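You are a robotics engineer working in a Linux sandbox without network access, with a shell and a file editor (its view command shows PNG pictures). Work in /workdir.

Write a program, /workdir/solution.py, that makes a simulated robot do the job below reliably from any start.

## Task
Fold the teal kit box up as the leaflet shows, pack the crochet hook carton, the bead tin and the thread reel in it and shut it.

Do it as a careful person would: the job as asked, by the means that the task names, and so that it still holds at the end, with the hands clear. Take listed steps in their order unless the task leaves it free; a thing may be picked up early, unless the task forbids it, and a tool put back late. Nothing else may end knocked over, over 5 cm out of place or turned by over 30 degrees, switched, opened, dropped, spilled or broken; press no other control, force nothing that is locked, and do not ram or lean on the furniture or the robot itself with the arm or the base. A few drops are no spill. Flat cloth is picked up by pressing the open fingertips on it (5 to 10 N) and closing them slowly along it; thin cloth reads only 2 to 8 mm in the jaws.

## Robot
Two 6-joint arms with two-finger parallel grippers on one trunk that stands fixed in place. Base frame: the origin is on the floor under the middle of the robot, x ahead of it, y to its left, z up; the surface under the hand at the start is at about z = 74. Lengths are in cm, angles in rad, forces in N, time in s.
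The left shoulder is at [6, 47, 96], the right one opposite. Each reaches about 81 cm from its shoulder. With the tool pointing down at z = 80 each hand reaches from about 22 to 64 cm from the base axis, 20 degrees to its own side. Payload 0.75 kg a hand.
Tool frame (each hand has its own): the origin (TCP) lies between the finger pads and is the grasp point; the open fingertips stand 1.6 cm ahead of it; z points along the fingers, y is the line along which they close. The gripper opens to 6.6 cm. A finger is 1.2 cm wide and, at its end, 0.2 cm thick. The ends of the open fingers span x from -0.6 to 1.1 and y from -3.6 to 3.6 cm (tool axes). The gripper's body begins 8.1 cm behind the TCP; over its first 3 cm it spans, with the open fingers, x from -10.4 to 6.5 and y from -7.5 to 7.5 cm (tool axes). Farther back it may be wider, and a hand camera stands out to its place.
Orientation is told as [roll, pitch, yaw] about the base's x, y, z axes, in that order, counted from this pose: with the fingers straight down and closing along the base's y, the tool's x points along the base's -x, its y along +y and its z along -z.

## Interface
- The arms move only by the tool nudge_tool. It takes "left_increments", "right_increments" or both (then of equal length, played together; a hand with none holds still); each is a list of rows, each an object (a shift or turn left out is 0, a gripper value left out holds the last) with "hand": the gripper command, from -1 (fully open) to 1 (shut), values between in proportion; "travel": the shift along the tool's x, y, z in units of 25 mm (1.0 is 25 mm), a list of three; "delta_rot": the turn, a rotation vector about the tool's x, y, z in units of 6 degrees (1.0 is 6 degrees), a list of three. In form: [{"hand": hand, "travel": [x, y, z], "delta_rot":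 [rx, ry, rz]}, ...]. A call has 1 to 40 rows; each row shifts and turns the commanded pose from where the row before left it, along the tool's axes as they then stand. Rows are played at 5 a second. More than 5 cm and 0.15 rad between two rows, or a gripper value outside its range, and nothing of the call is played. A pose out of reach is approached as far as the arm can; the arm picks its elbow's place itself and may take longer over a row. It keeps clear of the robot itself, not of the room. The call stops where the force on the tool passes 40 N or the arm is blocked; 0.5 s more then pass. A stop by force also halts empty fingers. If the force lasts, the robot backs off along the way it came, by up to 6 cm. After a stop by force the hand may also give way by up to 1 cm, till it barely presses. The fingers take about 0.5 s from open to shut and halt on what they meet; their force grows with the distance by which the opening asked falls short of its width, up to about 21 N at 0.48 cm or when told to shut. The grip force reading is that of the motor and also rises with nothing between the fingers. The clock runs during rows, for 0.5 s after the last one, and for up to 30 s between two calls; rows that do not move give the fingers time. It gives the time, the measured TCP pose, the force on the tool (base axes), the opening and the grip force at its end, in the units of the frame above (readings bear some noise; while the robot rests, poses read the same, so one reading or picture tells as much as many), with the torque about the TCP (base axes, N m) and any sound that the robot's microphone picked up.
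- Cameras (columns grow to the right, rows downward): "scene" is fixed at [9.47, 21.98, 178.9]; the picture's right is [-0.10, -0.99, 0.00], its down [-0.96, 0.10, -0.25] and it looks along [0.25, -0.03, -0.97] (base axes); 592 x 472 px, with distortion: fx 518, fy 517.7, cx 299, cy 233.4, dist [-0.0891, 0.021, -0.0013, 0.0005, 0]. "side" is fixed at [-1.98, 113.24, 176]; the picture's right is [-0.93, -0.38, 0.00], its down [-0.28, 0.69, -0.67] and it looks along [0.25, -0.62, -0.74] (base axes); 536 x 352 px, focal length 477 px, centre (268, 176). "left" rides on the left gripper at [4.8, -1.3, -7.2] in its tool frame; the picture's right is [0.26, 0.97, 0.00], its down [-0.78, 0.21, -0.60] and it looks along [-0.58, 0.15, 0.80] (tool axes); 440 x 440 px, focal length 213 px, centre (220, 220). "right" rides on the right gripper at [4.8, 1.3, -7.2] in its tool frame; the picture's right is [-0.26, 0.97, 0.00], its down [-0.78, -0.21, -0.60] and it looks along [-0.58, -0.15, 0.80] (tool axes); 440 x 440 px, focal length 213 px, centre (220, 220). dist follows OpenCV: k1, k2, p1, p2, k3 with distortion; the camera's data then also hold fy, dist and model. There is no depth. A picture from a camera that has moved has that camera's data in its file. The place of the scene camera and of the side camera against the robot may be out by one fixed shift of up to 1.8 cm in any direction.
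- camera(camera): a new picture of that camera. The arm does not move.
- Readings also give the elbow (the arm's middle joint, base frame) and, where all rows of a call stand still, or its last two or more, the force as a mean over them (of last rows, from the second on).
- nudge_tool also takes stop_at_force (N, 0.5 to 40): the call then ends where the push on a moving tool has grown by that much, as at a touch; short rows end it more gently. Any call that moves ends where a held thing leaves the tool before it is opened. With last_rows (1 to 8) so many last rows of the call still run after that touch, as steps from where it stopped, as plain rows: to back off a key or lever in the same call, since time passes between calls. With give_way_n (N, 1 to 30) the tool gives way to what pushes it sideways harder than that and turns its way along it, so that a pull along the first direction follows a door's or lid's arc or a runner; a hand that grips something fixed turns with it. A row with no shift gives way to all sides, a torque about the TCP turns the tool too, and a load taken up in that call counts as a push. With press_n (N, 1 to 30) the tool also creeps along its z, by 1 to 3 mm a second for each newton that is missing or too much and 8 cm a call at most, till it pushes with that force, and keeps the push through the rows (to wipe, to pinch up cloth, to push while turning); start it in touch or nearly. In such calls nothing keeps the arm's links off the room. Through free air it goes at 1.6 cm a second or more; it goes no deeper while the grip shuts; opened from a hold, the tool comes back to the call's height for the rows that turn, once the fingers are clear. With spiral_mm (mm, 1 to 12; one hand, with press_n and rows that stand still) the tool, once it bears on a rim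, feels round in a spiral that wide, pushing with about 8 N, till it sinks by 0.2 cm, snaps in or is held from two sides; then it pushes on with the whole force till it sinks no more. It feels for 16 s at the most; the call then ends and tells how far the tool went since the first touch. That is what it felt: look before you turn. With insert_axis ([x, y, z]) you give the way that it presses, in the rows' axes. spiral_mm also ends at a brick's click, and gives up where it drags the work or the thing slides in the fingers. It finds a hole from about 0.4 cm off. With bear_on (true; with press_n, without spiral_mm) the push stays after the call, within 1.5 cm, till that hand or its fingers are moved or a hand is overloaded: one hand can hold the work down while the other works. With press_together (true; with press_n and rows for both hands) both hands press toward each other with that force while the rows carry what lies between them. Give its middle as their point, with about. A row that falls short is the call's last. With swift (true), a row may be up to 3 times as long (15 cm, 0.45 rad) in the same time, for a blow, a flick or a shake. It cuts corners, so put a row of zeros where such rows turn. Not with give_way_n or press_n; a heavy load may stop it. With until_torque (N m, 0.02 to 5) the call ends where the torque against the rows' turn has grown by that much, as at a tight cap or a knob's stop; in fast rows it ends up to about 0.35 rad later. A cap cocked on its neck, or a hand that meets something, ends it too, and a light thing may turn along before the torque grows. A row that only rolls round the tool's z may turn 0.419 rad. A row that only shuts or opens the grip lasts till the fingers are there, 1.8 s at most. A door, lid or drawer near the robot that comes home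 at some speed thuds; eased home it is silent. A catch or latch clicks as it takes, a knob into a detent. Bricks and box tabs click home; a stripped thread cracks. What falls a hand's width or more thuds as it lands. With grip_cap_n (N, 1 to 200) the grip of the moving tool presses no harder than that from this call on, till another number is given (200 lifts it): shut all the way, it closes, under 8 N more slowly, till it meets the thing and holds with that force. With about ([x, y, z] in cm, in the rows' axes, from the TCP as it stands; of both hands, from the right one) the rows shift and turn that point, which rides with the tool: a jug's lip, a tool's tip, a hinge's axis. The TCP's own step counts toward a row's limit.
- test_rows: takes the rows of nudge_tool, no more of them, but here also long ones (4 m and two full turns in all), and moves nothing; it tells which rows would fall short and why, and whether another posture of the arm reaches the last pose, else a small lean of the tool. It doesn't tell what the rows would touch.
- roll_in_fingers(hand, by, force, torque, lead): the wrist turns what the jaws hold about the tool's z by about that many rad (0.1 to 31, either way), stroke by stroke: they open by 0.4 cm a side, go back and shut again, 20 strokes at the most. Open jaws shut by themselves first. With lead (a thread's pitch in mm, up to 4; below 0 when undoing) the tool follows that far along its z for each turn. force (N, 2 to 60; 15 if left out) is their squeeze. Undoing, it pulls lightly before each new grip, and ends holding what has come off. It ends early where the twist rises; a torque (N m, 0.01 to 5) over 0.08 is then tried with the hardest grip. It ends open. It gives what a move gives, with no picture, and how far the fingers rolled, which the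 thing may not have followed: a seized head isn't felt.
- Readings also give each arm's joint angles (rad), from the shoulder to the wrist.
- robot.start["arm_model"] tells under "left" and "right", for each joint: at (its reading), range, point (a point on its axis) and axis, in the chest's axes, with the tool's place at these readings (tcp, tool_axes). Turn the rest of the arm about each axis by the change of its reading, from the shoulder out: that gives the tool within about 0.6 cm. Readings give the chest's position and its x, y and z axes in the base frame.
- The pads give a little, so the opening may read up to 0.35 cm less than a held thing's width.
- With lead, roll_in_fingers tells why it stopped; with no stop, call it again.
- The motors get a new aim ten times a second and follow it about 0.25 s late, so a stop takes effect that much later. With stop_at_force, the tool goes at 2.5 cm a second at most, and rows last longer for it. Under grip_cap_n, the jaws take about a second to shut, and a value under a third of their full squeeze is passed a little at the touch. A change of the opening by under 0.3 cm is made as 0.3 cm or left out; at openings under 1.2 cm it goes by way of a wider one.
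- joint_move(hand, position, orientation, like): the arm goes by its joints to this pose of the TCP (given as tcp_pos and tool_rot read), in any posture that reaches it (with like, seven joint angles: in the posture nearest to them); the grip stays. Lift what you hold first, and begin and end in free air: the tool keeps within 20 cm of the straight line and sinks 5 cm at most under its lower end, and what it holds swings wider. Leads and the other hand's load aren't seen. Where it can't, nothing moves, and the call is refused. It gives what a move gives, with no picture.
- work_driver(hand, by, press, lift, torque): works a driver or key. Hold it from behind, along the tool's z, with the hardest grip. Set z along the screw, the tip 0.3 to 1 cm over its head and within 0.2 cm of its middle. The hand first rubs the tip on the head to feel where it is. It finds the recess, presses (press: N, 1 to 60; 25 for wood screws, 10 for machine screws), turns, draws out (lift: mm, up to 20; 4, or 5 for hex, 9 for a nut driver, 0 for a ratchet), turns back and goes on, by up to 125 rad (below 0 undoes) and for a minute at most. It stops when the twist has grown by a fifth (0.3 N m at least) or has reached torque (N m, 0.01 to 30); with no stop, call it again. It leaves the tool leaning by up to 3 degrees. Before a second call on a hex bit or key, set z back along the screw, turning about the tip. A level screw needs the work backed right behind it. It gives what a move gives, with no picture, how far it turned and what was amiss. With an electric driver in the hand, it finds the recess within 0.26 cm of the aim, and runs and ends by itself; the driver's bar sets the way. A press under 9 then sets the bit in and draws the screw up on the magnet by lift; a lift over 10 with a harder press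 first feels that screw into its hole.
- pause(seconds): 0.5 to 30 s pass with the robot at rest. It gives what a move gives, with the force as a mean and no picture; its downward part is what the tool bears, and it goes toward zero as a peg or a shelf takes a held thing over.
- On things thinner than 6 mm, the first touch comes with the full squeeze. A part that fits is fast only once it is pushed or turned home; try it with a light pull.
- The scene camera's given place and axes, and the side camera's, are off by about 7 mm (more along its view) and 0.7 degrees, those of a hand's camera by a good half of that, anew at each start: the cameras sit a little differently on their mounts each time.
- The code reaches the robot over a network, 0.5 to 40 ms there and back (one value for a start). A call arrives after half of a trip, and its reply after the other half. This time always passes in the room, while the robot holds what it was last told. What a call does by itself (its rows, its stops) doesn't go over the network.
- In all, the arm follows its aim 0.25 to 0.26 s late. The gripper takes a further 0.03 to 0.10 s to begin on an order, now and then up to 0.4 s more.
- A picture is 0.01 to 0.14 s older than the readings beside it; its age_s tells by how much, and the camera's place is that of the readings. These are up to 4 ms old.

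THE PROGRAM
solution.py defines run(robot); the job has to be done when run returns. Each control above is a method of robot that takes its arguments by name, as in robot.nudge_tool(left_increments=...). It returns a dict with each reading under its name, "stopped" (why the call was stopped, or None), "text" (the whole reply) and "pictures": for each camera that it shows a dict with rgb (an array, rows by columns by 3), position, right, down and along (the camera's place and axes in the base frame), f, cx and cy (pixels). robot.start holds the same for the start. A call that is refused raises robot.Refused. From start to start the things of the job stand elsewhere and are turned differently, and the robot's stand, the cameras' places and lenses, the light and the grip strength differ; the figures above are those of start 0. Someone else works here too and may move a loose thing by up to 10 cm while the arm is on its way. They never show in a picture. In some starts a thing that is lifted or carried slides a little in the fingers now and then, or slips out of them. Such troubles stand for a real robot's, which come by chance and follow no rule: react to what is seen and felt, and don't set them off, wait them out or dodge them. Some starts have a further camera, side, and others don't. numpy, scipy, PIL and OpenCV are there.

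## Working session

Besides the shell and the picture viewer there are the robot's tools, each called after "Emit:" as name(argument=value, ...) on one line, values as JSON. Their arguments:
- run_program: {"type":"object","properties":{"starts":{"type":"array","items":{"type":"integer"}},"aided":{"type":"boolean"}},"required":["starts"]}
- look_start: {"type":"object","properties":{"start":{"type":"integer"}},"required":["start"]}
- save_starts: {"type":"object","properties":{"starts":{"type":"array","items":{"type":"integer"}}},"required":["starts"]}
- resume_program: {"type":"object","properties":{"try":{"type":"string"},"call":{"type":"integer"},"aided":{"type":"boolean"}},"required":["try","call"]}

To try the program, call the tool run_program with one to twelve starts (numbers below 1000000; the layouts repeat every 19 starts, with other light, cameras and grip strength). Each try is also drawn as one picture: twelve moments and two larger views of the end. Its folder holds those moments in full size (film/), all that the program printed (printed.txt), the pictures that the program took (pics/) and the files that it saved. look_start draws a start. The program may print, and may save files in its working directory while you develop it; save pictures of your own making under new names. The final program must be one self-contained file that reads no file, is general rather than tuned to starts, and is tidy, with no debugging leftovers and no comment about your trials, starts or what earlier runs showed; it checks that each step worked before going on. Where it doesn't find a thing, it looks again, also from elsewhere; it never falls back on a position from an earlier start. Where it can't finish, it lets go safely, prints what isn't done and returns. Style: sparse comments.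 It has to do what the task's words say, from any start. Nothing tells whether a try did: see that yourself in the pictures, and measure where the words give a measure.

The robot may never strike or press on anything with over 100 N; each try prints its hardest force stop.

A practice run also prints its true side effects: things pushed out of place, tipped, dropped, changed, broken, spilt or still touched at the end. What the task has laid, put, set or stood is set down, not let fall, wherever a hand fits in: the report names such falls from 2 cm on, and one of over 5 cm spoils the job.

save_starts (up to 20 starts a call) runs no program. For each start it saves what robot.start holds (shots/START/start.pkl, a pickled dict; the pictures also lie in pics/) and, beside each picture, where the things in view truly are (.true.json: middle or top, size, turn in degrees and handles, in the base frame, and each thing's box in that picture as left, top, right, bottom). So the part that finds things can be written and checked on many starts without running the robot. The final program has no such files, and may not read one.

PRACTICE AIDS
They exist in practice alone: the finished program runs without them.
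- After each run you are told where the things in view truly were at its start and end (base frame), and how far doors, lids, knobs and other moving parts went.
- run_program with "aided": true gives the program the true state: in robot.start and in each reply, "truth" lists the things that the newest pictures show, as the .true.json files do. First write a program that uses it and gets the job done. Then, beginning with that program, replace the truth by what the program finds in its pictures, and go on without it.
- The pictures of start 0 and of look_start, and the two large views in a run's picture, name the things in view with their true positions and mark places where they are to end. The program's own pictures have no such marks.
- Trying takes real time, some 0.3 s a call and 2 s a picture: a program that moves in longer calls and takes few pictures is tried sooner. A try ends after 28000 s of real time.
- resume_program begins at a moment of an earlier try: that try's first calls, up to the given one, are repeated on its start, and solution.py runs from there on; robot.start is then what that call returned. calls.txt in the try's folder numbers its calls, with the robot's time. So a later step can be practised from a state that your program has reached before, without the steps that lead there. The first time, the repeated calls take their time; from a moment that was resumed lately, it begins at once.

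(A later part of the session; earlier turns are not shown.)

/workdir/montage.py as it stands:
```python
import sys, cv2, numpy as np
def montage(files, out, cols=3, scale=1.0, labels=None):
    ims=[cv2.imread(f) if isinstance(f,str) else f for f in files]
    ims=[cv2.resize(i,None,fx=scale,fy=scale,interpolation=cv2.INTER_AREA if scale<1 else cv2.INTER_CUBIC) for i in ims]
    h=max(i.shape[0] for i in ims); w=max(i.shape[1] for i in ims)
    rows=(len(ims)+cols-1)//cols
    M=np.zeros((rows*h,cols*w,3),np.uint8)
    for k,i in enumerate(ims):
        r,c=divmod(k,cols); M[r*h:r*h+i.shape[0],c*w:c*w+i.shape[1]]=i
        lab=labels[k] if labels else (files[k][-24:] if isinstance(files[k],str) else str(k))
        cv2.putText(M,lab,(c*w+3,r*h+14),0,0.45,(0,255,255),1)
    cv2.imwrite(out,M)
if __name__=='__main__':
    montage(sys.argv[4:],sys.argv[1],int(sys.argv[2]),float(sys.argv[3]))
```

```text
truly, at the start (base frame, cm): teal kit box middle [36.1, 18.3, 74.1], turned -15.0 degrees; crochet hook carton middle [41.5, -16.4, 74.8], turned 21.0 degrees; teal kit box inside top [36.1, 18.4, 74.2], turned -15.0 degrees; bead tin middle [32.0, -7.1, 74.9], turned -87.0 degrees; thread reel middle [51.9, -3.5, 74.9], turned -118.0 degrees; teal kit box right side middle [47.0, 15.5, 74.1], turned to 0.0 degrees (shut 90.0, open 0.0); teal kit box front wall middle [33.2, 7.5, 74.1], turned to 0.0 degrees (shut 90.0, open 0.0); teal kit box back wall middle [38.9, 29.1, 74.1], turned to 0.0 degrees (shut 90.0, open 0.0); teal kit box wall top middle [32.5, 4.7, 74.1], turned to -0.0 degrees (shut 90.0, open 0.0); teal kit box left side middle [25.1, 21.2, 74.1], turned to 0.0 degrees (shut 90.0, open 0.0); teal kit box right front ear middle [44.1, 4.7, 74.1],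 turned to 0.0 degrees (shut 90.0, open 0.0); teal kit box right back ear middle [49.8, 26.2, 74.1], turned to 0.0 degrees (shut 90.0, open 0.0); teal kit box inner wall middle [31.7, 1.9, 74.1], turned to -0.0 degrees (shut 90.0, open 0.0); teal kit box left front ear middle [22.3, 10.4, 74.1], turned to 0.0 degrees (shut 90.0, open 0.0); teal kit box left back ear middle [28.0, 31.9, 74.1], turned to 0.0 degrees (shut 90.0, open 0.0); teal kit box lid middle [41.6, 39.6, 74.1], turned to -0.0 degrees (shut 90.0, open 0.0)
truly, at the end (base frame, cm): teal kit box middle [38.2, -0.9, 74.1], turned 0.0 degrees; crochet hook carton middle [38.2, 2.5, 75.0], turned 1.0 degrees; teal kit box inside top [38.2, -0.8, 74.2], turned 0.0 degrees; bead tin middle [34.3, -3.1, 75.1], turned -26.0 degrees; thread reel middle [41.8, -3.2, 75.1], turned -119.0 degrees; small bead cup middle [44.0, -68.5, 75.3], turned -90.0 degrees; teal kit box wall top middle [38.3, -9.1, 79.5], turned to 94.8 degrees (shut 90.0, open 0.0); teal kit box left front ear middle [32.6, -9.2, 76.8], turned to 89.6 degrees (shut 90.0, open 0.0); cone seat middle [40.0, -78.0, 75.1], turned -90.0 degrees; lime thread cone middle [49.0, -77.0, 79.9], turned -90.0 degrees; teal kit box front wall middle [38.3, -9.4, 76.8], turned to 89.5 degrees (shut 90.0, open 0.0); teal kit box left back ear middle [32.4, 7.3, 76.8], turned to 89.5 degrees (shut 90.0, open 0.0); teal kit box inner wall middle [38.3, -8.9, 76.8], turned to 84.4 degrees (shut 90.0, open 0.0); teal kit box lid flap middle [38.3, -8.5, 76.7], turned to 86.1 degrees (shut 90.0, open 0.0); teal kit box back wall middle [38.2, 7.7, 76.8], turned to 87.9 degrees (shut 90.0, open 0.0); teal kit box right front ear middle [43.9, -9.1, 76.7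], turned to 89.6 degrees (shut 90.0, open 0.0)
truly, parts that move: teal kit box right side turns from 90 (shut) to 0 (open) degrees: 0 at the start, 0 to 161.3 on the way, 90.6 at the end; teal kit box front wall turns from 90 (shut) to 0 (open) degrees: 0 at the start, -0.2 to 90.6 on the way, 89.5 at the end; teal kit box back wall turns from 90 (shut) to 0 (open) degrees: 0 at the start, -18.5 to 90.5 on the way, 87.9 at the end; teal kit box wall top turns from 90 (shut) to 0 (open) degrees: -0 at the start, -0.8 to 96.3 on the way, 94.8 at the end; teal kit box left side turns from 90 (shut) to 0 (open) degrees: 0 at the start, 0 to 155.7 on the way, 89.7 at the end; teal kit box right front ear turns from 90 (shut) to 0 (open) degrees: 0 at the start, -70.9 to 160.6 on the way, 89.6 at the end; teal kit box right back ear turns from 90 (shut) to 0 (open) degrees: 0 at the start, -70.9 to 92.1 on the way, 89.5 at the end; teal kit box inner wall turns from 90 (shut) to 0 (open) degrees: -0 at the start, -0.2 to 135.2 on the way, 84.4 at the end

start 166: the program ran to its end; ended at 1106 s after 645 calls; force stops 4, the hardest at 40 N; side effects: none; picture: runs/098_start166/film.png
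truly, at the start (base frame, cm): teal kit box middle [34.4, 15.1, 74.1], turned 21.0 degrees; crochet hook carton middle [45.4, -18.5, 74.8], turned 8.0 degrees; teal kit box inside top [34.4, 15.2, 74.2], turned 21.0 degrees; bead tin middle [26.7, -6.0, 74.9], turned -105.0 degrees; thread reel middle [49.6, -8.3, 74.9], turned -97.0 degrees; teal kit box inner wall middle [40.7, -0.8, 74.1], turned to -0.0 degrees (shut 90.0, open 0.0); teal kit box wall top middle [39.6, 1.9, 74.1], turned to -0.0 degrees (shut 90.0, open 0.0); teal kit box left side middle [23.9, 10.9, 74.1], turned to 0.0 degrees (shut 90.0, open 0.0); teal kit box left front ear middle [28.0, 0.5, 74.1], turned to -0.0 degrees (shut 90.0, open 0.0); teal kit box front wall middle [38.5, 4.7, 74.1], turned to -0.0 degrees (shut 90.0, open 0.0); teal kit box back wall middle [30.3, 25.4, 74.1], turned to -0.0 degrees (shut 90.0, open 0.0); teal kit box right side middle [45.0, 19.2, 74.1], turned to -0.0 degrees (shut 90.0, open 0.0); teal kit box left back ear middle [19.9, 21.3, 74.1], turned to 0.0 degrees (shut 90.0, open 0.0); teal kit box right front ear middle [49.0, 8.8, 74.1], turned to -0.0 degrees (shut 90.0, open 0.0); teal kit box right back ear middle [40.9, 29.5, 74.1], turned to 0.0 degrees (shut 90.0, open 0.0); teal kit box lid middle [26.4, 35.5, 74.1], turned to -0.0 degrees (shut 90.0, open 0.0)
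truly, at the end (base frame, cm): teal kit box middle [39.4, -1.1, 74.1], turned 0.0 degrees; crochet hook carton middle [39.3, 2.0, 75.0], turned -1.0 degrees; teal kit box inside top [39.4, -1.0, 74.2], turned 0.0 degrees; bead tin middle [35.4, -3.4, 75.1], turned -128.0 degrees; thread reel middle [43.1, -3.3, 75.1], turned -76.0 degrees; small bead cup middle [44.0, -68.5, 75.3], turned -90.0 degrees; teal kit box wall top middle [39.4, -9.4, 79.5], turned to 95.0 degrees (shut 90.0, open 0.0); teal kit box left front ear middle [33.7, -9.4, 76.8], turned to 89.6 degrees (shut 90.0, open 0.0); teal kit box front wall middle [39.4, -9.6, 76.8], turned to 89.5 degrees (shut 90.0, open 0.0); cone seat middle [40.0, -78.0, 75.1], turned -90.0 degrees; teal kit box inner wall middle [39.4, -9.1, 76.8], turned to 84.2 degrees (shut 90.0, open 0.0); teal kit box lid flap middle [39.4, -8.7, 76.9], turned to 86.8 degrees (shut 90.0, open 0.0); teal kit box left back ear middle [33.6, 7.1, 76.8], turned to 89.5 degrees (shut 90.0, open 0.0); teal kit box back wall middle [39.4, 7.5, 76.8], turned to 87.8 degrees (shut 90.0, open 0.0); teal kit box right front ear middle [45.1, -9.3, 76.8], turned to 89.6 degrees (shut 90.0, open 0.0)
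truly, parts that move: teal kit box inner wall turns from 90 (shut) to 0 (open) degrees: -0 at the start, -0.9 to 133.1 on the way, 84.2 at the end; teal kit box wall top turns from 90 (shut) to 0 (open) degrees: -0 at the start, -0.2 to 96.2 on the way, 95 at the end; teal kit box left side turns from 90 (shut) to 0 (open) degrees: 0 at the start, 0 to 157.3 on the way, 89.8 at the end; teal kit box left front ear turns from 90 (shut) to 0 (open) degrees: -0 at the start, -57.5 to 161.1 on the way, 89.6 at the end; teal kit box front wall turns from 90 (shut) to 0 (open) degrees: -0 at the start, -0.2 to 90.6 on the way, 89.5 at the end; teal kit box back wall turns from 90 (shut) to 0 (open) degrees: -0 at the start, -8.3 to 90.5 on the way, 87.8 at the end; teal kit box right side turns from 90 (shut) to 0 (open) degrees: -0 at the start, -0 to 154.1 on the way, 89.8 at the end; teal kit box left back ear turns from 90 (shut) to 0 (open) degrees: 0 at the start, -57.4 to 90.1 on the way, 89.5 at the end

start 167: the program ran to its end; ended at 1083 s after 637 calls; force stops 2, the hardest at 43 N; side effects: none; picture: runs/098_start167/film.png
truly, at the start (base frame, cm): teal kit box middle [43.2, 16.1, 74.1], turned 18.0 degrees; crochet hook carton middle [42.6, -19.0, 74.8], turned 20.0 degrees; teal kit box inside top [43.2, 16.2, 74.2], turned 18.0 degrees; bead tin middle [29.5, 0.0, 74.9], turned -104.0 degrees; thread reel middle [38.5, -8.2, 74.9], turned -57.0 degrees; teal kit box left side middle [32.5, 12.5, 74.1], turned to -0.0 degrees (shut 90.0, open 0.0); teal kit box back wall middle [39.7, 26.7, 74.1], turned to -0.0 degrees (shut 90.0, open 0.0); teal kit box left back ear middle [29.0, 23.1, 74.1], turned to 0.0 degrees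 (shut 90.0, open 0.0); teal kit box front wall middle [46.7, 5.5, 74.1], turned to -0.0 degrees (shut 90.0, open 0.0); teal kit box right side middle [53.9, 19.6, 74.1], turned to -0.0 degrees (shut 90.0, open 0.0); teal kit box left front ear middle [36.0, 1.9, 74.1], turned to -0.0 degrees (shut 90.0, open 0.0); teal kit box right back ear middle [50.4, 30.2, 74.1], turned to 0.0 degrees (shut 90.0, open 0.0); teal kit box wall top middle [47.6, 2.7, 74.1], turned to -0.0 degrees (shut 90.0, open 0.0); teal kit box lid middle [36.3, 36.9, 74.1], turned to 0.0 degrees (shut 90.0, open 0.0); teal kit box left lid wing middle [26.3, 34.0, 74.1], turned to 0.0 degrees (shut 90.0, open 0.0); teal kit box inner wall middle [48.5, -0.1, 74.1], turned to -0.0 degrees (shut 90.0, open 0.0)
truly, at the end (base frame, cm): teal kit box middle [38.9, -1.2, 74.1], turned 0.0 degrees; crochet hook carton middle [38.8, 1.8, 75.0], turned 0.0 degrees; teal kit box inside top [38.9, -1.1, 74.2], turned 0.0 degrees; bead tin middle [35.0, -3.4, 75.1], turned -150.0 degrees; thread reel middle [42.5, -3.7, 75.1], turned -39.0 degrees; small bead cup middle [49.0, -68.5, 75.3], turned -90.0 degrees; teal kit box wall top middle [38.8, -9.4, 79.5], turned to 95.4 degrees (shut 90.0, open 0.0); teal kit box left front ear middle [33.1, -9.4, 76.8], turned to 89.6 degrees (shut 90.0, open 0.0); teal kit box front wall middle [38.8, -9.7, 76.8], turned to 89.5 degrees (shut 90.0, open 0.0); teal kit box inner wall middle [38.8, -9.2, 76.8], turned to 83.8 degrees (shut 90.0, open 0.0); teal kit box lid flap middle [38.8, -8.8, 76.9], turned to 86.5 degrees (shut 90.0, open 0.0); teal kit box left back ear middle [33.2, 7.1, 76.8], turned to 89.5 degrees (shut 90.0, open 0.0); cone seat middle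 [45.0, -78.0, 75.1], turned -90.0 degrees; teal kit box back wall middle [38.9, 7.4, 76.8], turned to 87.8 degrees (shut 90.0, open 0.0); teal kit box right front ear middle [44.5, -9.5, 76.8], turned to 89.6 degrees (shut 90.0, open 0.0); lime thread cone middle [54.0, -77.0, 79.9], turned -90.0 degrees
truly, parts that move: teal kit box left side turns from 90 (shut) to 0 (open) degrees: -0 at the start, -0 to 149.8 on the way, 89.8 at the end; teal kit box back wall turns from 90 (shut) to 0 (open) degrees: -0 at the start, -9.8 to 90.5 on the way, 87.8 at the end; teal kit box left back ear turns from 90 (shut) to 0 (open) degrees: 0 at the start, -27.7 to 92.2 on the way, 89.5 at the end; teal kit box front wall turns from 90 (shut) to 0 (open) degrees: -0 at the start, -0.2 to 90.6 on the way, 89.5 at the end; teal kit box right side turns from 90 (shut) to 0 (open) degrees: -0 at the start, -0 to 151.9 on the way, 89.8 at the end; teal kit box left front ear turns from 90 (shut) to 0 (open) degrees: -0 at the start, -27.7 to 161.9 on the way, 89.6 at the end; teal kit box right back ear turns from 90 (shut) to 0 (open) degrees: 0 at the start, -33.4 to 90.4 on the way, 89.5 at the end; teal kit box wall top turns from 90 (shut) to 0 (open) degrees: -0 at the start, -0.1 to 96.7 on the way, 95.4 at the end

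start 168: the program ran to its end; ended at 1011 s after 586 calls; force stops 0; side effects: none; picture: runs/098_start168/film.png
truly, at the start (base frame, cm): teal kit box middle [47.1, 24.0, 74.1], turned -21.0 degrees; crochet hook carton middle [38.8, -11.5, 74.8], turned -11.0 degrees; teal kit box inside top [47.2, 24.2, 74.2], turned -21.0 degrees; bead tin middle [30.9, -1.8, 74.9], turned -125.0 degrees; thread reel middle [54.5, -2.9, 74.9], turned -121.0 degrees; teal kit box left front ear middle [32.6, 17.7, 74.1], turned to -0.0 degrees (shut 90.0, open 0.0); teal kit box left side middle [36.6, 28.1, 74.1], turned to -0.0 degrees (shut 90.0, open 0.0); teal kit box front wall middle [43.1, 13.6, 74.1], turned to -0.0 degrees (shut 90.0, open 0.0); teal kit box wall top middle [42.0, 10.9, 74.1], turned to -0.0 degrees (shut 90.0, open 0.0); teal kit box inner wall middle [41.0, 8.2, 74.1], turned to -0.0 degrees (shut 90.0, open 0.0); teal kit box left back ear middle [40.6, 38.5, 74.1], turned to 0.0 degrees (shut 90.0, open 0.0); teal kit box back wall middle [51.1, 34.5, 74.1], turned to -0.0 degrees (shut 90.0, open 0.0); teal kit box right front ear middle [53.6, 9.6, 74.1], turned to -0.0 degrees (shut 90.0, open 0.0); teal kit box right side middle [57.7, 20.0, 74.1], turned to -0.0 degrees (shut 90.0, open 0.0); teal kit box right back ear middle [61.6, 30.3, 74.1], turned to 0.0 degrees (shut 90.0, open 0.0); teal kit box left lid wing middle [45.5, 48.6, 74.1], turned to 0.0 degrees (shut 90.0, open 0.0)
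truly, at the end (base frame, cm): teal kit box middle [39.4, -0.1, 74.1], turned 2.0 degrees; crochet hook carton middle [39.4, 3.0, 75.0], turned 2.0 degrees; teal kit box inside top [39.4, 0.0, 74.2], turned 2.0 degrees; bead tin middle [35.8, -2.5, 75.1], turned 170.0 degrees; thread reel middle [43.3, -2.1, 75.1], turned -124.0 degrees; small bead cup middle [49.0, -63.5, 75.3], turned -90.0 degrees; cone seat middle [45.0, -73.0, 75.1], turned -90.0 degrees; teal kit box wall top middle [39.6, -8.4, 79.5], turned to 95.3 degrees (shut 90.0, open 0.0); teal kit box left front ear middle [34.0, -8.6, 76.8], turned to 89.6 degrees (shut 90.0, open 0.0); lime thread cone middle [54.0, -72.0, 79.9], turned -90.0 degrees; teal kit box front wall middle [39.7, -8.6, 76.8], turned to 89.5 degrees (shut 90.0, open 0.0); teal kit box left back ear middle [33.3, 7.9, 76.8], turned to 89.5 degrees (shut 90.0, open 0.0); teal kit box inner wall middle [39.6, -8.1, 76.8], turned to 84.0 degrees (shut 90.0, open 0.0); teal kit box back wall middle [39.1, 8.4, 76.8], turned to 87.9 degrees (shut 90.0, open 0.0); teal kit box lid flap middle [39.6, -7.7, 76.6], turned to 85.8 degrees (shut 90.0, open 0.0); teal kit box right front ear middle [45.3, -8.2, 76.8], turned to 89.6 degrees (shut 90.0, open 0.0)
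truly, parts that move: teal kit box left front ear turns from 90 (shut) to 0 (open) degrees: -0 at the start, -28.5 to 162.5 on the way, 89.6 at the end; teal kit box left side turns from 90 (shut) to 0 (open) degrees: -0 at the start, -0 to 150.5 on the way, 89.8 at the end; teal kit box front wall turns from 90 (shut) to 0 (open) degrees: -0 at the start, -0.2 to 90.6 on the way, 89.5 at the end; teal kit box wall top turns from 90 (shut) to 0 (open) degrees: -0 at the start, -0.2 to 96.5 on the way, 95.3 at the end; teal kit box inner wall turns from 90 (shut) to 0 (open) degrees: -0 at the start, -0.1 to 130.3 on the way, 84 at the end; teal kit box left back ear turns from 90 (shut) to 0 (open) degrees: 0 at the start, -28.4 to 90.4 on the way, 89.5 at the end; teal kit box back wall turns from 90 (shut) to 0 (open) degrees: -0 at the start, -9.2 to 90.5 on the way, 87.9 at the end; teal kit box right front ear turns from 90 (shut) to 0 (open) degrees: -0 at the start, -30.2 to 159 on the way, 89.6 at the end

start 169: the program ran to its end; ended at 1048 s after 599 calls; force stops 3, the hardest at 44 N; side effects: none; picture: runs/098_start169/film.png
truly, at the start (base frame, cm): teal kit box middle [32.4, 20.2, 74.1], turned 14.0 degrees; crochet hook carton middle [41.7, -21.4, 74.8], turned 16.0 degrees; teal kit box inside top [32.4, 20.3, 74.2], turned 14.0 degrees; bead tin middle [31.1, -11.0, 74.9], turned -107.0 degrees; thread reel middle [39.8, -3.4, 74.9], turned -62.0 degrees; teal kit box front wall middle [35.1, 9.4, 74.1], turned to -0.0 degrees (shut 90.0, open 0.0); teal kit box right front ear middle [46.0, 12.1, 74.1], turned to -0.0 degrees (shut 90.0, open 0.0); teal kit box right side middle [43.4, 23.0, 74.1], turned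 to -0.0 degrees (shut 90.0, open 0.0); teal kit box wall top middle [35.8, 6.5, 74.1], turned to -0.0 degrees (shut 90.0, open 0.0); teal kit box inner wall middle [36.5, 3.7, 74.1], turned to -0.0 degrees (shut 90.0, open 0.0); teal kit box left front ear middle [24.2, 6.7, 74.1], turned to -0.0 degrees (shut 90.0, open 0.0); teal kit box left side middle [21.4, 17.5, 74.1], turned to -0.0 degrees (shut 90.0, open 0.0); teal kit box back wall middle [29.7, 31.1, 74.1], turned to -0.0 degrees (shut 90.0, open 0.0); teal kit box right back ear middle [40.7, 33.7, 74.1], turned to 0.0 degrees (shut 90.0, open 0.0); teal kit box left back ear middle [18.8, 28.3, 74.1], turned to 0.0 degrees (shut 90.0, open 0.0); teal kit box lid middle [27.1, 41.5, 74.1], turned to -0.0 degrees (shut 90.0, open 0.0)
truly, at the end (base frame, cm): teal kit box middle [39.4, -1.6, 74.1], turned 0.0 degrees; crochet hook carton middle [39.2, 1.4, 75.0], turned 1.0 degrees; teal kit box inside top [39.4, -1.5, 74.2], turned 0.0 degrees; bead tin middle [35.6, -4.0, 75.1], turned -130.0 degrees; thread reel middle [43.2, -4.0, 75.1], turned -39.0 degrees; small bead cup middle [44.0, -68.5, 75.3], turned -90.0 degrees; teal kit box wall top middle [39.4, -9.9, 79.5], turned to 95.1 degrees (shut 90.0, open 0.0); teal kit box left front ear middle [33.8, -9.9, 76.8], turned to 89.6 degrees (shut 90.0, open 0.0); teal kit box front wall middle [39.4, -10.1, 76.8], turned to 89.5 degrees (shut 90.0, open 0.0); cone seat middle [40.0, -78.0, 75.1], turned -90.0 degrees; teal kit box inner wall middle [39.4, -9.6, 76.8], turned to 84.1 degrees (shut 90.0, open 0.0); teal kit box lid flap middle [39.4, -9.2, 76.9], turned to 86.6 degrees (shut 90.0, open 0.0); teal kit box left back ear middle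 [33.6, 6.6, 76.8], turned to 89.5 degrees (shut 90.0, open 0.0); teal kit box right front ear middle [45.1, -9.8, 76.8], turned to 89.6 degrees (shut 90.0, open 0.0); teal kit box back wall middle [39.4, 6.9, 76.8], turned to 87.8 degrees (shut 90.0, open 0.0)
truly, parts that move: teal kit box front wall turns from 90 (shut) to 0 (open) degrees: -0 at the start, -0.2 to 90.6 on the way, 89.5 at the end; teal kit box right front ear turns from 90 (shut) to 0 (open) degrees: -0 at the start, -38.2 to 157.1 on the way, 89.6 at the end; teal kit box right side turns from 90 (shut) to 0 (open) degrees: -0 at the start, -0 to 152.6 on the way, 89.8 at the end; teal kit box wall top turns from 90 (shut) to 0 (open) degrees: -0 at the start, -0.1 to 96.2 on the way, 95.1 at the end; teal kit box inner wall turns from 90 (shut) to 0 (open) degrees: -0 at the start, -0.2 to 134.9 on the way, 84.1 at the end; teal kit box left front ear turns from 90 (shut) to 0 (open) degrees: -0 at the start, -46.8 to 159 on the way, 89.6 at the end; teal kit box left side turns from 90 (shut) to 0 (open) degrees: -0 at the start, -0 to 153.8 on the way, 89.8 at the end; teal kit box back wall turns from 90 (shut) to 0 (open) degrees: -0 at the start, -12.9 to 90.5 on the way, 87.8 at the end

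start 170: the program ran to its end; ended at 1204 s after 738 calls; force stops 3, the hardest at 40 N; side effects: none; picture: runs/098_start170/film.png
truly, at the start (base frame, cm): teal kit box middle [39.8, 16.4, 74.1], turned -24.0 degrees; crochet hook carton middle [32.7, -15.6, 74.8], turned 10.0 degrees; teal kit box inside top [39.8, 16.5, 74.2], turned -24.0 degrees; bead tin middle [30.2, -4.6, 74.9], turned -109.0 degrees; thread reel middle [43.8, -11.7, 74.9], turned -85.0 degrees; teal kit box left side middle [29.5, 21.0, 74.1], turned to -0.0 degrees (shut 90.0, open 0.0); teal kit box back wall middle [44.3, 26.6, 74.1], turned to -0.0 degrees (shut 90.0, open 0.0); teal kit box inner wall middle [32.9, 0.9, 74.1], turned to -0.0 degrees (shut 90.0, open 0.0); teal kit box front wall middle [35.2, 6.2, 74.1], turned to -0.0 degrees (shut 90.0, open 0.0); teal kit box right front ear middle [45.6, 1.6, 74.1], turned to -0.0 degrees (shut 90.0, open 0.0); teal kit box left back ear middle [34.0, 31.1, 74.1], turned to 0.0 degrees (shut 90.0, open 0.0); teal kit box right side middle [50.1, 11.8, 74.1], turned to -0.0 degrees (shut 90.0, open 0.0); teal kit box left front ear middle [25.0, 10.8, 74.1], turned to -0.0 degrees (shut 90.0, open 0.0); teal kit box wall top middle [34.1, 3.5, 74.1], turned to -0.0 degrees (shut 90.0, open 0.0); teal kit box right back ear middle [54.6, 22.0, 74.1], turned to 0.0 degrees (shut 90.0, open 0.0); teal kit box lid middle [48.7, 36.5, 74.1], turned to 0.0 degrees (shut 90.0, open 0.0)
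truly, at the end (base frame, cm): teal kit box middle [39.0, -0.3, 74.1], turned 1.0 degrees; crochet hook carton middle [38.8, 3.0, 75.0], turned 1.0 degrees; teal kit box inside top [39.0, -0.1, 74.2], turned 1.0 degrees; bead tin middle [35.5, -2.5, 75.1], turned -177.0 degrees; thread reel middle [42.8, -2.6, 75.1], turned -66.0 degrees; small bead cup middle [44.0, -68.5, 75.3], turned -90.0 degrees; cone seat middle [40.0, -78.0, 75.1], turned -90.0 degrees; lime thread cone middle [49.0, -77.0, 79.9], turned -90.0 degrees; teal kit box wall top middle [39.1, -8.5, 79.5], turned to 95.1 degrees (shut 90.0, open 0.0); teal kit box left front ear middle [33.4, -8.5, 76.8], turned to 89.6 degrees (shut 90.0, open 0.0); teal kit box left back ear middle [33.2, 7.9, 76.8], turned to 89.5 degrees (shut 90.0, open 0.0); teal kit box front wall middle [39.1, -8.7, 76.8], turned to 89.5 degrees (shut 90.0, open 0.0); teal kit box back wall middle [39.0, 8.3, 76.8], turned to 87.9 degrees (shut 90.0, open 0.0); teal kit box inner wall middle [39.1, -8.2, 76.8], turned to 84.1 degrees (shut 90.0, open 0.0); teal kit box lid flap middle [39.1, -7.9, 76.6], turned to 85.6 degrees (shut 90.0, open 0.0); teal kit box right front ear middle [44.8, -8.4, 76.8], turned to 89.6 degrees (shut 90.0, open 0.0)
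truly, parts that move: teal kit box left side turns from 90 (shut) to 0 (open) degrees: -0 at the start, -0 to 155.4 on the way, 89.8 at the end; teal kit box back wall turns from 90 (shut) to 0 (open) degrees: -0 at the start, -15.6 to 90.5 on the way, 87.9 at the end; teal kit box inner wall turns from 90 (shut) to 0 (open) degrees: -0 at the start, -0.2 to 141.3 on the way, 84.1 at the end; teal kit box front wall turns from 90 (shut) to 0 (open) degrees: -0 at the start, -0.2 to 90.6 on the way, 89.5 at the end; teal kit box right front ear turns from 90 (shut) to 0 (open) degrees: -0 at the start, -54.5 to 159.1 on the way, 89.6 at the end; teal kit box left back ear turns from 90 (shut) to 0 (open) degrees: 0 at the start, -50.2 to 91.1 on the way, 89.5 at the end; teal kit box right side turns from 90 (shut) to 0 (open) degrees: -0 at the start, -0 to 156.8 on the way, 89.8 at the end; teal kit box left front ear turns from 90 (shut) to 0 (open) degrees: -0 at the start, -50.3 to 159.7 on the way, 89.6 at the end

start 171: the program ran to its end; ended at 1065 s after 613 calls; force stops 2, the hardest at 44 N; side effects: none; picture: runs/098_start171/film.png
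truly, at the start (base frame, cm): teal kit box middle [35.4, 33.7, 74.1], turned 17.0 degrees; crochet hook carton middle [38.2, -11.5, 74.8], turned -20.0 degrees; teal kit box inside top [35.3, 33.8, 74.2], turned 17.0 degrees; bead tin middle [29.8, -0.2, 74.9], turned -77.0 degrees; thread reel middle [52.9, 10.4, 74.9], turned -125.0 degrees; teal kit box right side middle [46.2, 37.1, 74.1], turned to -0.0 degrees (shut 90.0, open 0.0); teal kit box front wall middle [38.7, 23.0, 74.1], turned to -0.0 degrees (shut 90.0, open 0.0); teal kit box back wall middle [32.0, 44.4, 74.1], turned to -0.0 degrees (shut 90.0, open 0.0); teal kit box right front ear middle [49.4, 26.4, 74.1], turned to -0.0 degrees (shut 90.0, open 0.0); teal kit box right back ear middle [42.8, 47.7, 74.1], turned to 0.0 degrees (shut 90.0, open 0.0); teal kit box wall top middle [39.6, 20.2, 74.1], turned to -0.0 degrees (shut 90.0, open 0.0); teal kit box left side middle [24.6, 30.3, 74.1], turned to -0.0 degrees (shut 90.0, open 0.0); kit box leaflet middle [64.5, 41.1, 87.3], turned -90.0 degrees; teal kit box inner wall middle [40.4, 17.5, 74.1], turned to -0.0 degrees (shut 90.0, open 0.0); teal kit box left front ear middle [27.9, 19.7, 74.1], turned to -0.0 degrees (shut 90.0, open 0.0); teal kit box left back ear middle [21.3, 40.9, 74.1], turned to 0.0 degrees (shut 90.0, open 0.0)
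truly, at the end (base frame, cm): teal kit box middle [39.5, -2.2, 74.1], turned -1.0 degrees; crochet hook carton middle [39.0, 0.6, 75.0], turned -1.0 degrees; teal kit box inside top [39.5, -2.1, 74.2], turned -1.0 degrees; bead tin middle [35.8, -4.6, 75.1], turned -121.0 degrees; thread reel middle [43.3, -4.7, 75.1], turned -142.0 degrees; small bead cup middle [44.0, -58.5, 75.3], turned -90.0 degrees; cone seat middle [40.0, -68.0, 75.1], turned -90.0 degrees; lime thread cone middle [49.0, -67.0, 79.9], turned -90.0 degrees; kit box leaflet middle [65.0, 41.2, 87.3], turned -90.0 degrees; teal kit box wall top middle [39.3, -10.4, 79.5], turned to 95.0 degrees (shut 90.0, open 0.0); teal kit box left front ear middle [33.7, -10.3, 76.7], turned to 89.6 degrees (shut 90.0, open 0.0); cone seat middle [40.0, -77.0, 75.1], turned -90.0 degrees; teal kit box front wall middle [39.3, -10.7, 76.8], turned to 89.5 degrees (shut 90.0, open 0.0); violet thread cone middle [49.0, -77.0, 79.9], turned -90.0 degrees; teal kit box inner wall middle [39.3, -10.2, 76.8], turned to 84.2 degrees (shut 90.0, open 0.0); teal kit box lid flap middle [39.3, -9.8, 76.6], turned to 85.7 degrees (shut 90.0, open 0.0)
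truly, parts that move: teal kit box right side turns from 90 (shut) to 0 (open) degrees: -0 at the start, -0 to 148.7 on the way, 89.8 at the end; teal kit box front wall turns from 90 (shut) to 0 (open) degrees: -0 at the start, -0.2 to 90.6 on the way, 89.5 at the end; teal kit box back wall turns from 90 (shut) to 0 (open) degrees: -0 at the start, -13.5 to 90.5 on the way, 87.9 at the end; teal kit box right front ear turns from 90 (shut) to 0 (open) degrees: -0 at the start, -26.2 to 157.6 on the way, 89.6 at the end; teal kit box right back ear turns from 90 (shut) to 0 (open) degrees: 0 at the start, -26.1 to 92.9 on the way, 89.8 at the end; teal kit box wall top turns from 90 (shut) to 0 (open) degrees: -0 at the start, -0.1 to 96.2 on the way, 95 at the end; teal kit box left side turns from 90 (shut) to 0 (open) degrees: -0 at the start, -0 to 154 on the way, 90.9 at the end; teal kit box inner wall turns from 90 (shut) to 0 (open) degrees: -0 at the start, -0.1 to 141.4 on the way, 84.2 at the end

start 172: the program ran to its end; ended at 1138 s after 668 calls; force stops 5, the hardest at 44 N; side effects: none; picture: runs/098_start172/film.png
truly, at the start (base frame, cm): teal kit box middle [35.8, 16.9, 74.1], turned 11.0 degrees; crochet hook carton middle [33.2, -21.2, 74.8], turned -4.0 degrees; teal kit box inside top [35.8, 17.0, 74.2], turned 11.0 degrees; bead tin middle [35.0, -11.1, 74.9], turned -81.0 degrees; thread reel middle [45.2, -8.0, 74.9], turned -93.0 degrees; teal kit box inner wall middle [39.0, 0.2, 74.1], turned to -0.0 degrees (shut 90.0, open 0.0); teal kit box left side middle [24.7, 14.8, 74.1], turned to -0.0 degrees (shut 90.0, open 0.0); teal kit box left front ear middle [26.8, 3.8, 74.1], turned to -0.0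 degrees (shut 90.0, open 0.0); teal kit box wall top middle [38.4, 3.0, 74.1], turned to -0.0 degrees (shut 90.0, open 0.0); teal kit box front wall middle [37.9, 5.9, 74.1], turned to -0.0 degrees (shut 90.0, open 0.0); teal kit box left back ear middle [22.7, 25.7, 74.1], turned to 0.0 degrees (shut 90.0, open 0.0); teal kit box back wall middle [33.7, 27.9, 74.1], turned to -0.0 degrees (shut 90.0, open 0.0); teal kit box right side middle [46.9, 19.0, 74.1], turned to -0.0 degrees (shut 90.0, open 0.0); teal kit box right front ear middle [49.0, 8.0, 74.1], turned to -0.0 degrees (shut 90.0, open 0.0); teal kit box right back ear middle [44.8, 29.9, 74.1], turned to 0.0 degrees (shut 90.0, open 0.0); teal kit box left lid wing middle [21.4, 36.9, 74.1], turned to 0.0 degrees (shut 90.0, open 0.0)
truly, at the end (base frame, cm): teal kit box middle [38.5, -0.6, 74.1], turned -1.0 degrees; crochet hook carton middle [38.5, 2.7, 75.0], turned 0.0 degrees; teal kit box inside top [38.5, -0.5, 74.2], turned -1.0 degrees; bead tin middle [34.8, -2.8, 75.1], turned -104.0 degrees; thread reel middle [42.3, -3.0, 75.1], turned -142.0 degrees; small bead cup middle [44.0, -68.5, 75.3], turned -90.0 degrees; teal kit box wall top middle [38.4, -8.9, 79.5], turned to 95.0 degrees (shut 90.0, open 0.0); teal kit box left front ear middle [32.7, -8.8, 76.8], turned to 89.6 degrees (shut 90.0, open 0.0); cone seat middle [40.0, -78.0, 75.1], turned -90.0 degrees; lime thread cone middle [49.0, -77.0, 79.9], turned -90.0 degrees; teal kit box front wall middle [38.4, -9.1, 76.8], turned to 89.5 degrees (shut 90.0, open 0.0); teal kit box left back ear middle [32.9, 7.7, 76.8], turned to 89.5 degrees (shut 90.0, open 0.0); teal kit box inner wall middle [38.4, -8.6, 76.8], turned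 to 84.2 degrees (shut 90.0, open 0.0); teal kit box lid flap middle [38.4, -8.3, 76.7], turned to 85.9 degrees (shut 90.0, open 0.0); teal kit box back wall middle [38.6, 7.9, 76.8], turned to 87.9 degrees (shut 90.0, open 0.0); teal kit box right front ear middle [44.0, -9.0, 76.8], turned to 89.6 degrees (shut 90.0, open 0.0)
truly, parts that move: teal kit box inner wall turns from 90 (shut) to 0 (open) degrees: -0 at the start, -0.1 to 131.2 on the way, 84.2 at the end; teal kit box left side turns from 90 (shut) to 0 (open) degrees: -0 at the start, -0 to 157.1 on the way, 89.8 at the end; teal kit box left front ear turns from 90 (shut) to 0 (open) degrees: -0 at the start, -57.4 to 158.6 on the way, 89.6 at the end; teal kit box wall top turns from 90 (shut) to 0 (open) degrees: -0 at the start, -0.1 to 96.6 on the way, 95 at the end; teal kit box front wall turns from 90 (shut) to 0 (open) degrees: -0 at the start, -0.2 to 90.6 on the way, 89.5 at the end; teal kit box left back ear turns from 90 (shut) to 0 (open) degrees: 0 at the start, -57.3 to 91 on the way, 89.5 at the end; teal kit box back wall turns from 90 (shut) to 0 (open) degrees: -0 at the start, -11.5 to 90.5 on the way, 87.9 at the end; teal kit box right side turns from 90 (shut) to 0 (open) degrees: -0 at the start, -0 to 152.3 on the way, 89.8 at the end

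start 173: the program ran to its end; ended at 981 s after 569 calls; force stops 0; side effects: none; picture: runs/098_start173/film.png
truly, at the start (base frame, cm): teal kit box middle [46.5, 6.9, 74.1], turned -5.0 degrees; crochet hook carton middle [48.7, -27.4, 74.8], turned 29.0 degrees; teal kit box inside top [46.5, 7.0, 74.2], turned -5.0 degrees; bead tin middle [43.2, -17.1, 74.9], turned -57.0 degrees; thread reel middle [59.7, -13.8, 74.9], turned -64.0 degrees; teal kit box left side middle [35.2, 7.9, 74.1], turned to -0.0 degrees (shut 90.0, open 0.0); teal kit box left front ear middle [34.3, -3.2, 74.1], turned to -0.0 degrees (shut 90.0, open 0.0); teal kit box left back ear middle [36.2, 18.9, 74.1], turned to 0.0 degrees (shut 90.0, open 0.0); teal kit box inner wall middle [45.1, -10.0, 74.1], turned to -0.0 degrees (shut 90.0, open 0.0); teal kit box front wall middle [45.6, -4.2, 74.1], turned to -0.0 degrees (shut 90.0, open 0.0); teal kit box wall top middle [45.3, -7.2, 74.1], turned to -0.0 degrees (shut 90.0, open 0.0); teal kit box back wall middle [47.5, 18.0, 74.1], turned to -0.0 degrees (shut 90.0, open 0.0); teal kit box right side middle [57.8, 5.9, 74.1], turned to -0.0 degrees (shut 90.0, open 0.0); teal kit box left lid wing middle [38.1, 30.0, 74.1], turned to 0.0 degrees (shut 90.0, open 0.0); teal kit box right front ear middle [56.8, -5.2, 74.1], turned to -0.0 degrees (shut 90.0, open 0.0); teal kit box right back ear middle [58.7, 17.0, 74.1], turned to 0.0 degrees (shut 90.0, open 0.0)
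truly, at the end (base frame, cm): teal kit box middle [40.1, -0.1, 74.1], turned 0.0 degrees; crochet hook carton middle [39.6, 3.0, 75.0], turned 0.0 degrees; bead tin middle [36.1, -2.3, 75.1], turned -102.0 degrees; thread reel middle [43.7, -2.2, 75.1], turned -19.0 degrees; teal kit box wall top middle [40.1, -8.3, 79.5], turned to 94.9 degrees (shut 90.0, open 0.0); teal kit box left back ear middle [34.4, 8.2, 76.8], turned to 89.5 degrees (shut 90.0, open 0.0); teal kit box left front ear middle [34.4, -8.3, 76.8], turned to 89.6 degrees (shut 90.0, open 0.0); teal kit box back wall middle [40.1, 8.5, 76.8], turned to 87.9 degrees (shut 90.0, open 0.0); teal kit box front wall middle [40.1, -8.6, 76.8], turned to 89.5 degrees (shut 90.0, open 0.0); teal kit box inner wall middle [40.1, -8.1, 76.8], turned to 84.3 degrees (shut 90.0, open 0.0); teal kit box lid flap middle [40.1, -7.7, 76.6], turned to 85.7 degrees (shut 90.0, open 0.0)
truly, parts that move: teal kit box left side turns from 90 (shut) to 0 (open) degrees: -0 at the start, -0 to 152.5 on the way, 89.9 at the end; teal kit box left front ear turns from 90 (shut) to 0 (open) degrees: -0 at the start, -38.3 to 160.7 on the way, 89.6 at the end; teal kit box left back ear turns from 90 (shut) to 0 (open) degrees: 0 at the start, -38.3 to 90.1 on the way, 89.5 at the end; teal kit box inner wall turns from 90 (shut) to 0 (open) degrees: -0 at the start, -0.1 to 133.1 on the way, 84.3 at the end; teal kit box front wall turns from 90 (shut) to 0 (open) degrees: -0 at the start, -0.2 to 90.6 on the way, 89.5 at the end; teal kit box wall top turns from 90 (shut) to 0 (open) degrees: -0 at the start, -0.1 to 96.2 on the way, 94.9 at the end; teal kit box back wall turns from 90 (shut) to 0 (open) degrees: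 -0 at the start, -14.3 to 90.5 on the way, 87.9 at the end; teal kit box right side turns from 90 (shut) to 0 (open) degrees: -0 at the start, -0 to 152.1 on the way, 89.7 at the end
```

```bash
cd /workdir && cat runs/098_start*/printed.txt | head; ls runs/098_start162 runs/098_start162/film; tail -90 runs/098_start162/calls.txt | cut -c1-220; python3 montage.py /tmp/m.png 4 0.62 runs/098_start*/film/11_*.png
```

```text
runs/098_start162:
calls.txt
film
film.png
pics
printed.txt
solution.py

runs/098_start162/film:
00_0s.png
01_167s.png
02_370s.png
03_535s.png
04_697s.png
05_769s.png
06_870s.png
07_946s.png
08_993s.png
09_1032s.png
10_1075s.png
11_1112s.png
576 945.9 s camera
577 945.9 s camera
578 946.1 s camera
579 949.2 s nudge_tool
580 949.2 s camera
581 951.3 s nudge_tool
582 952.4 s nudge_tool
583 954.4 s nudge_tool
584 958.1 s nudge_tool
585 958.1 s camera
586 959.5 s nudge_tool
587 960.8 s nudge_tool
588 962.6 s nudge_tool
589 964.1 s nudge_tool
590 966.6 s nudge_tool
591 966.7 s camera
592 966.7 s camera
593 966.9 s camera
594 970.0 s nudge_tool
595 970.0 s camera
596 972.3 s nudge_tool
597 973.4 s nudge_tool
598 975.6 s nudge_tool
599 979.9 s nudge_tool
600 979.9 s camera
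601 981.3 s nudge_tool
602 982.6 s nudge_tool
603 984.4 s nudge_tool
604 985.9 s nudge_tool
605 987.6 s nudge_tool
606 987.7 s camera
607 987.7 s camera
608 987.9 s camera
609 992.5 s nudge_tool
610 992.6 s camera
611 992.6 s camera
612 996.8 s nudge_tool
613 999.0 s nudge_tool
614 1001.9 s nudge_tool
615 1001.9 s camera
616 1001.9 s camera
617 1006.0 s nudge_tool
618 1013.3 s nudge_tool
619 1016.8 s nudge_tool
620 1018.0 s nudge_tool
621 1020.1 s nudge_tool
622 1021.6 s nudge_tool
623 1022.8 s nudge_tool
624 1022.8 s camera
625 1022.8 s camera
626 1026.3 s nudge_tool
627 1029.5 s nudge_tool
628 1032.0 s nudge_tool
629 1032.0 s camera
630 1032.1 s camera
631 1038.9 s nudge_tool
632 1040.0 s nudge_tool
633 1041.9 s nudge_tool
634 1041.9 s camera
635 1042.0 s camera
636 1047.9 s nudge_tool
637 1050.0 s nudge_tool
638 1053.5 s nudge_tool
639 1053.6 s camera
640 1053.6 s camera
641 1058.6 s nudge_tool
642 1066.0 s nudge_tool
643 1069.5 s nudge_tool
644 1070.6 s nudge_tool
645 1072.8 s nudge_tool
646 1074.3 s nudge_tool
647 1075.4 s nudge_tool
648 1075.4 s camera
649 1075.5 s camera
650 1078.4 s nudge_tool
651 1080.1 s nudge_tool
652 1081.7 s nudge_tool
653 1083.0 s nudge_tool
654 1085.8 s nudge_tool
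655 1089.9 s nudge_tool
656 1092.2 s nudge_tool
657 1092.2 s camera
658 1092.3 s camera
659 1097.7 s nudge_tool
660 1100.4 s nudge_tool
661 1101.9 s nudge_tool
662 1106.1 s nudge_tool
663 1106.1 s camera
664 1106.1 s camera
665 1111.8 s nudge_tool
```

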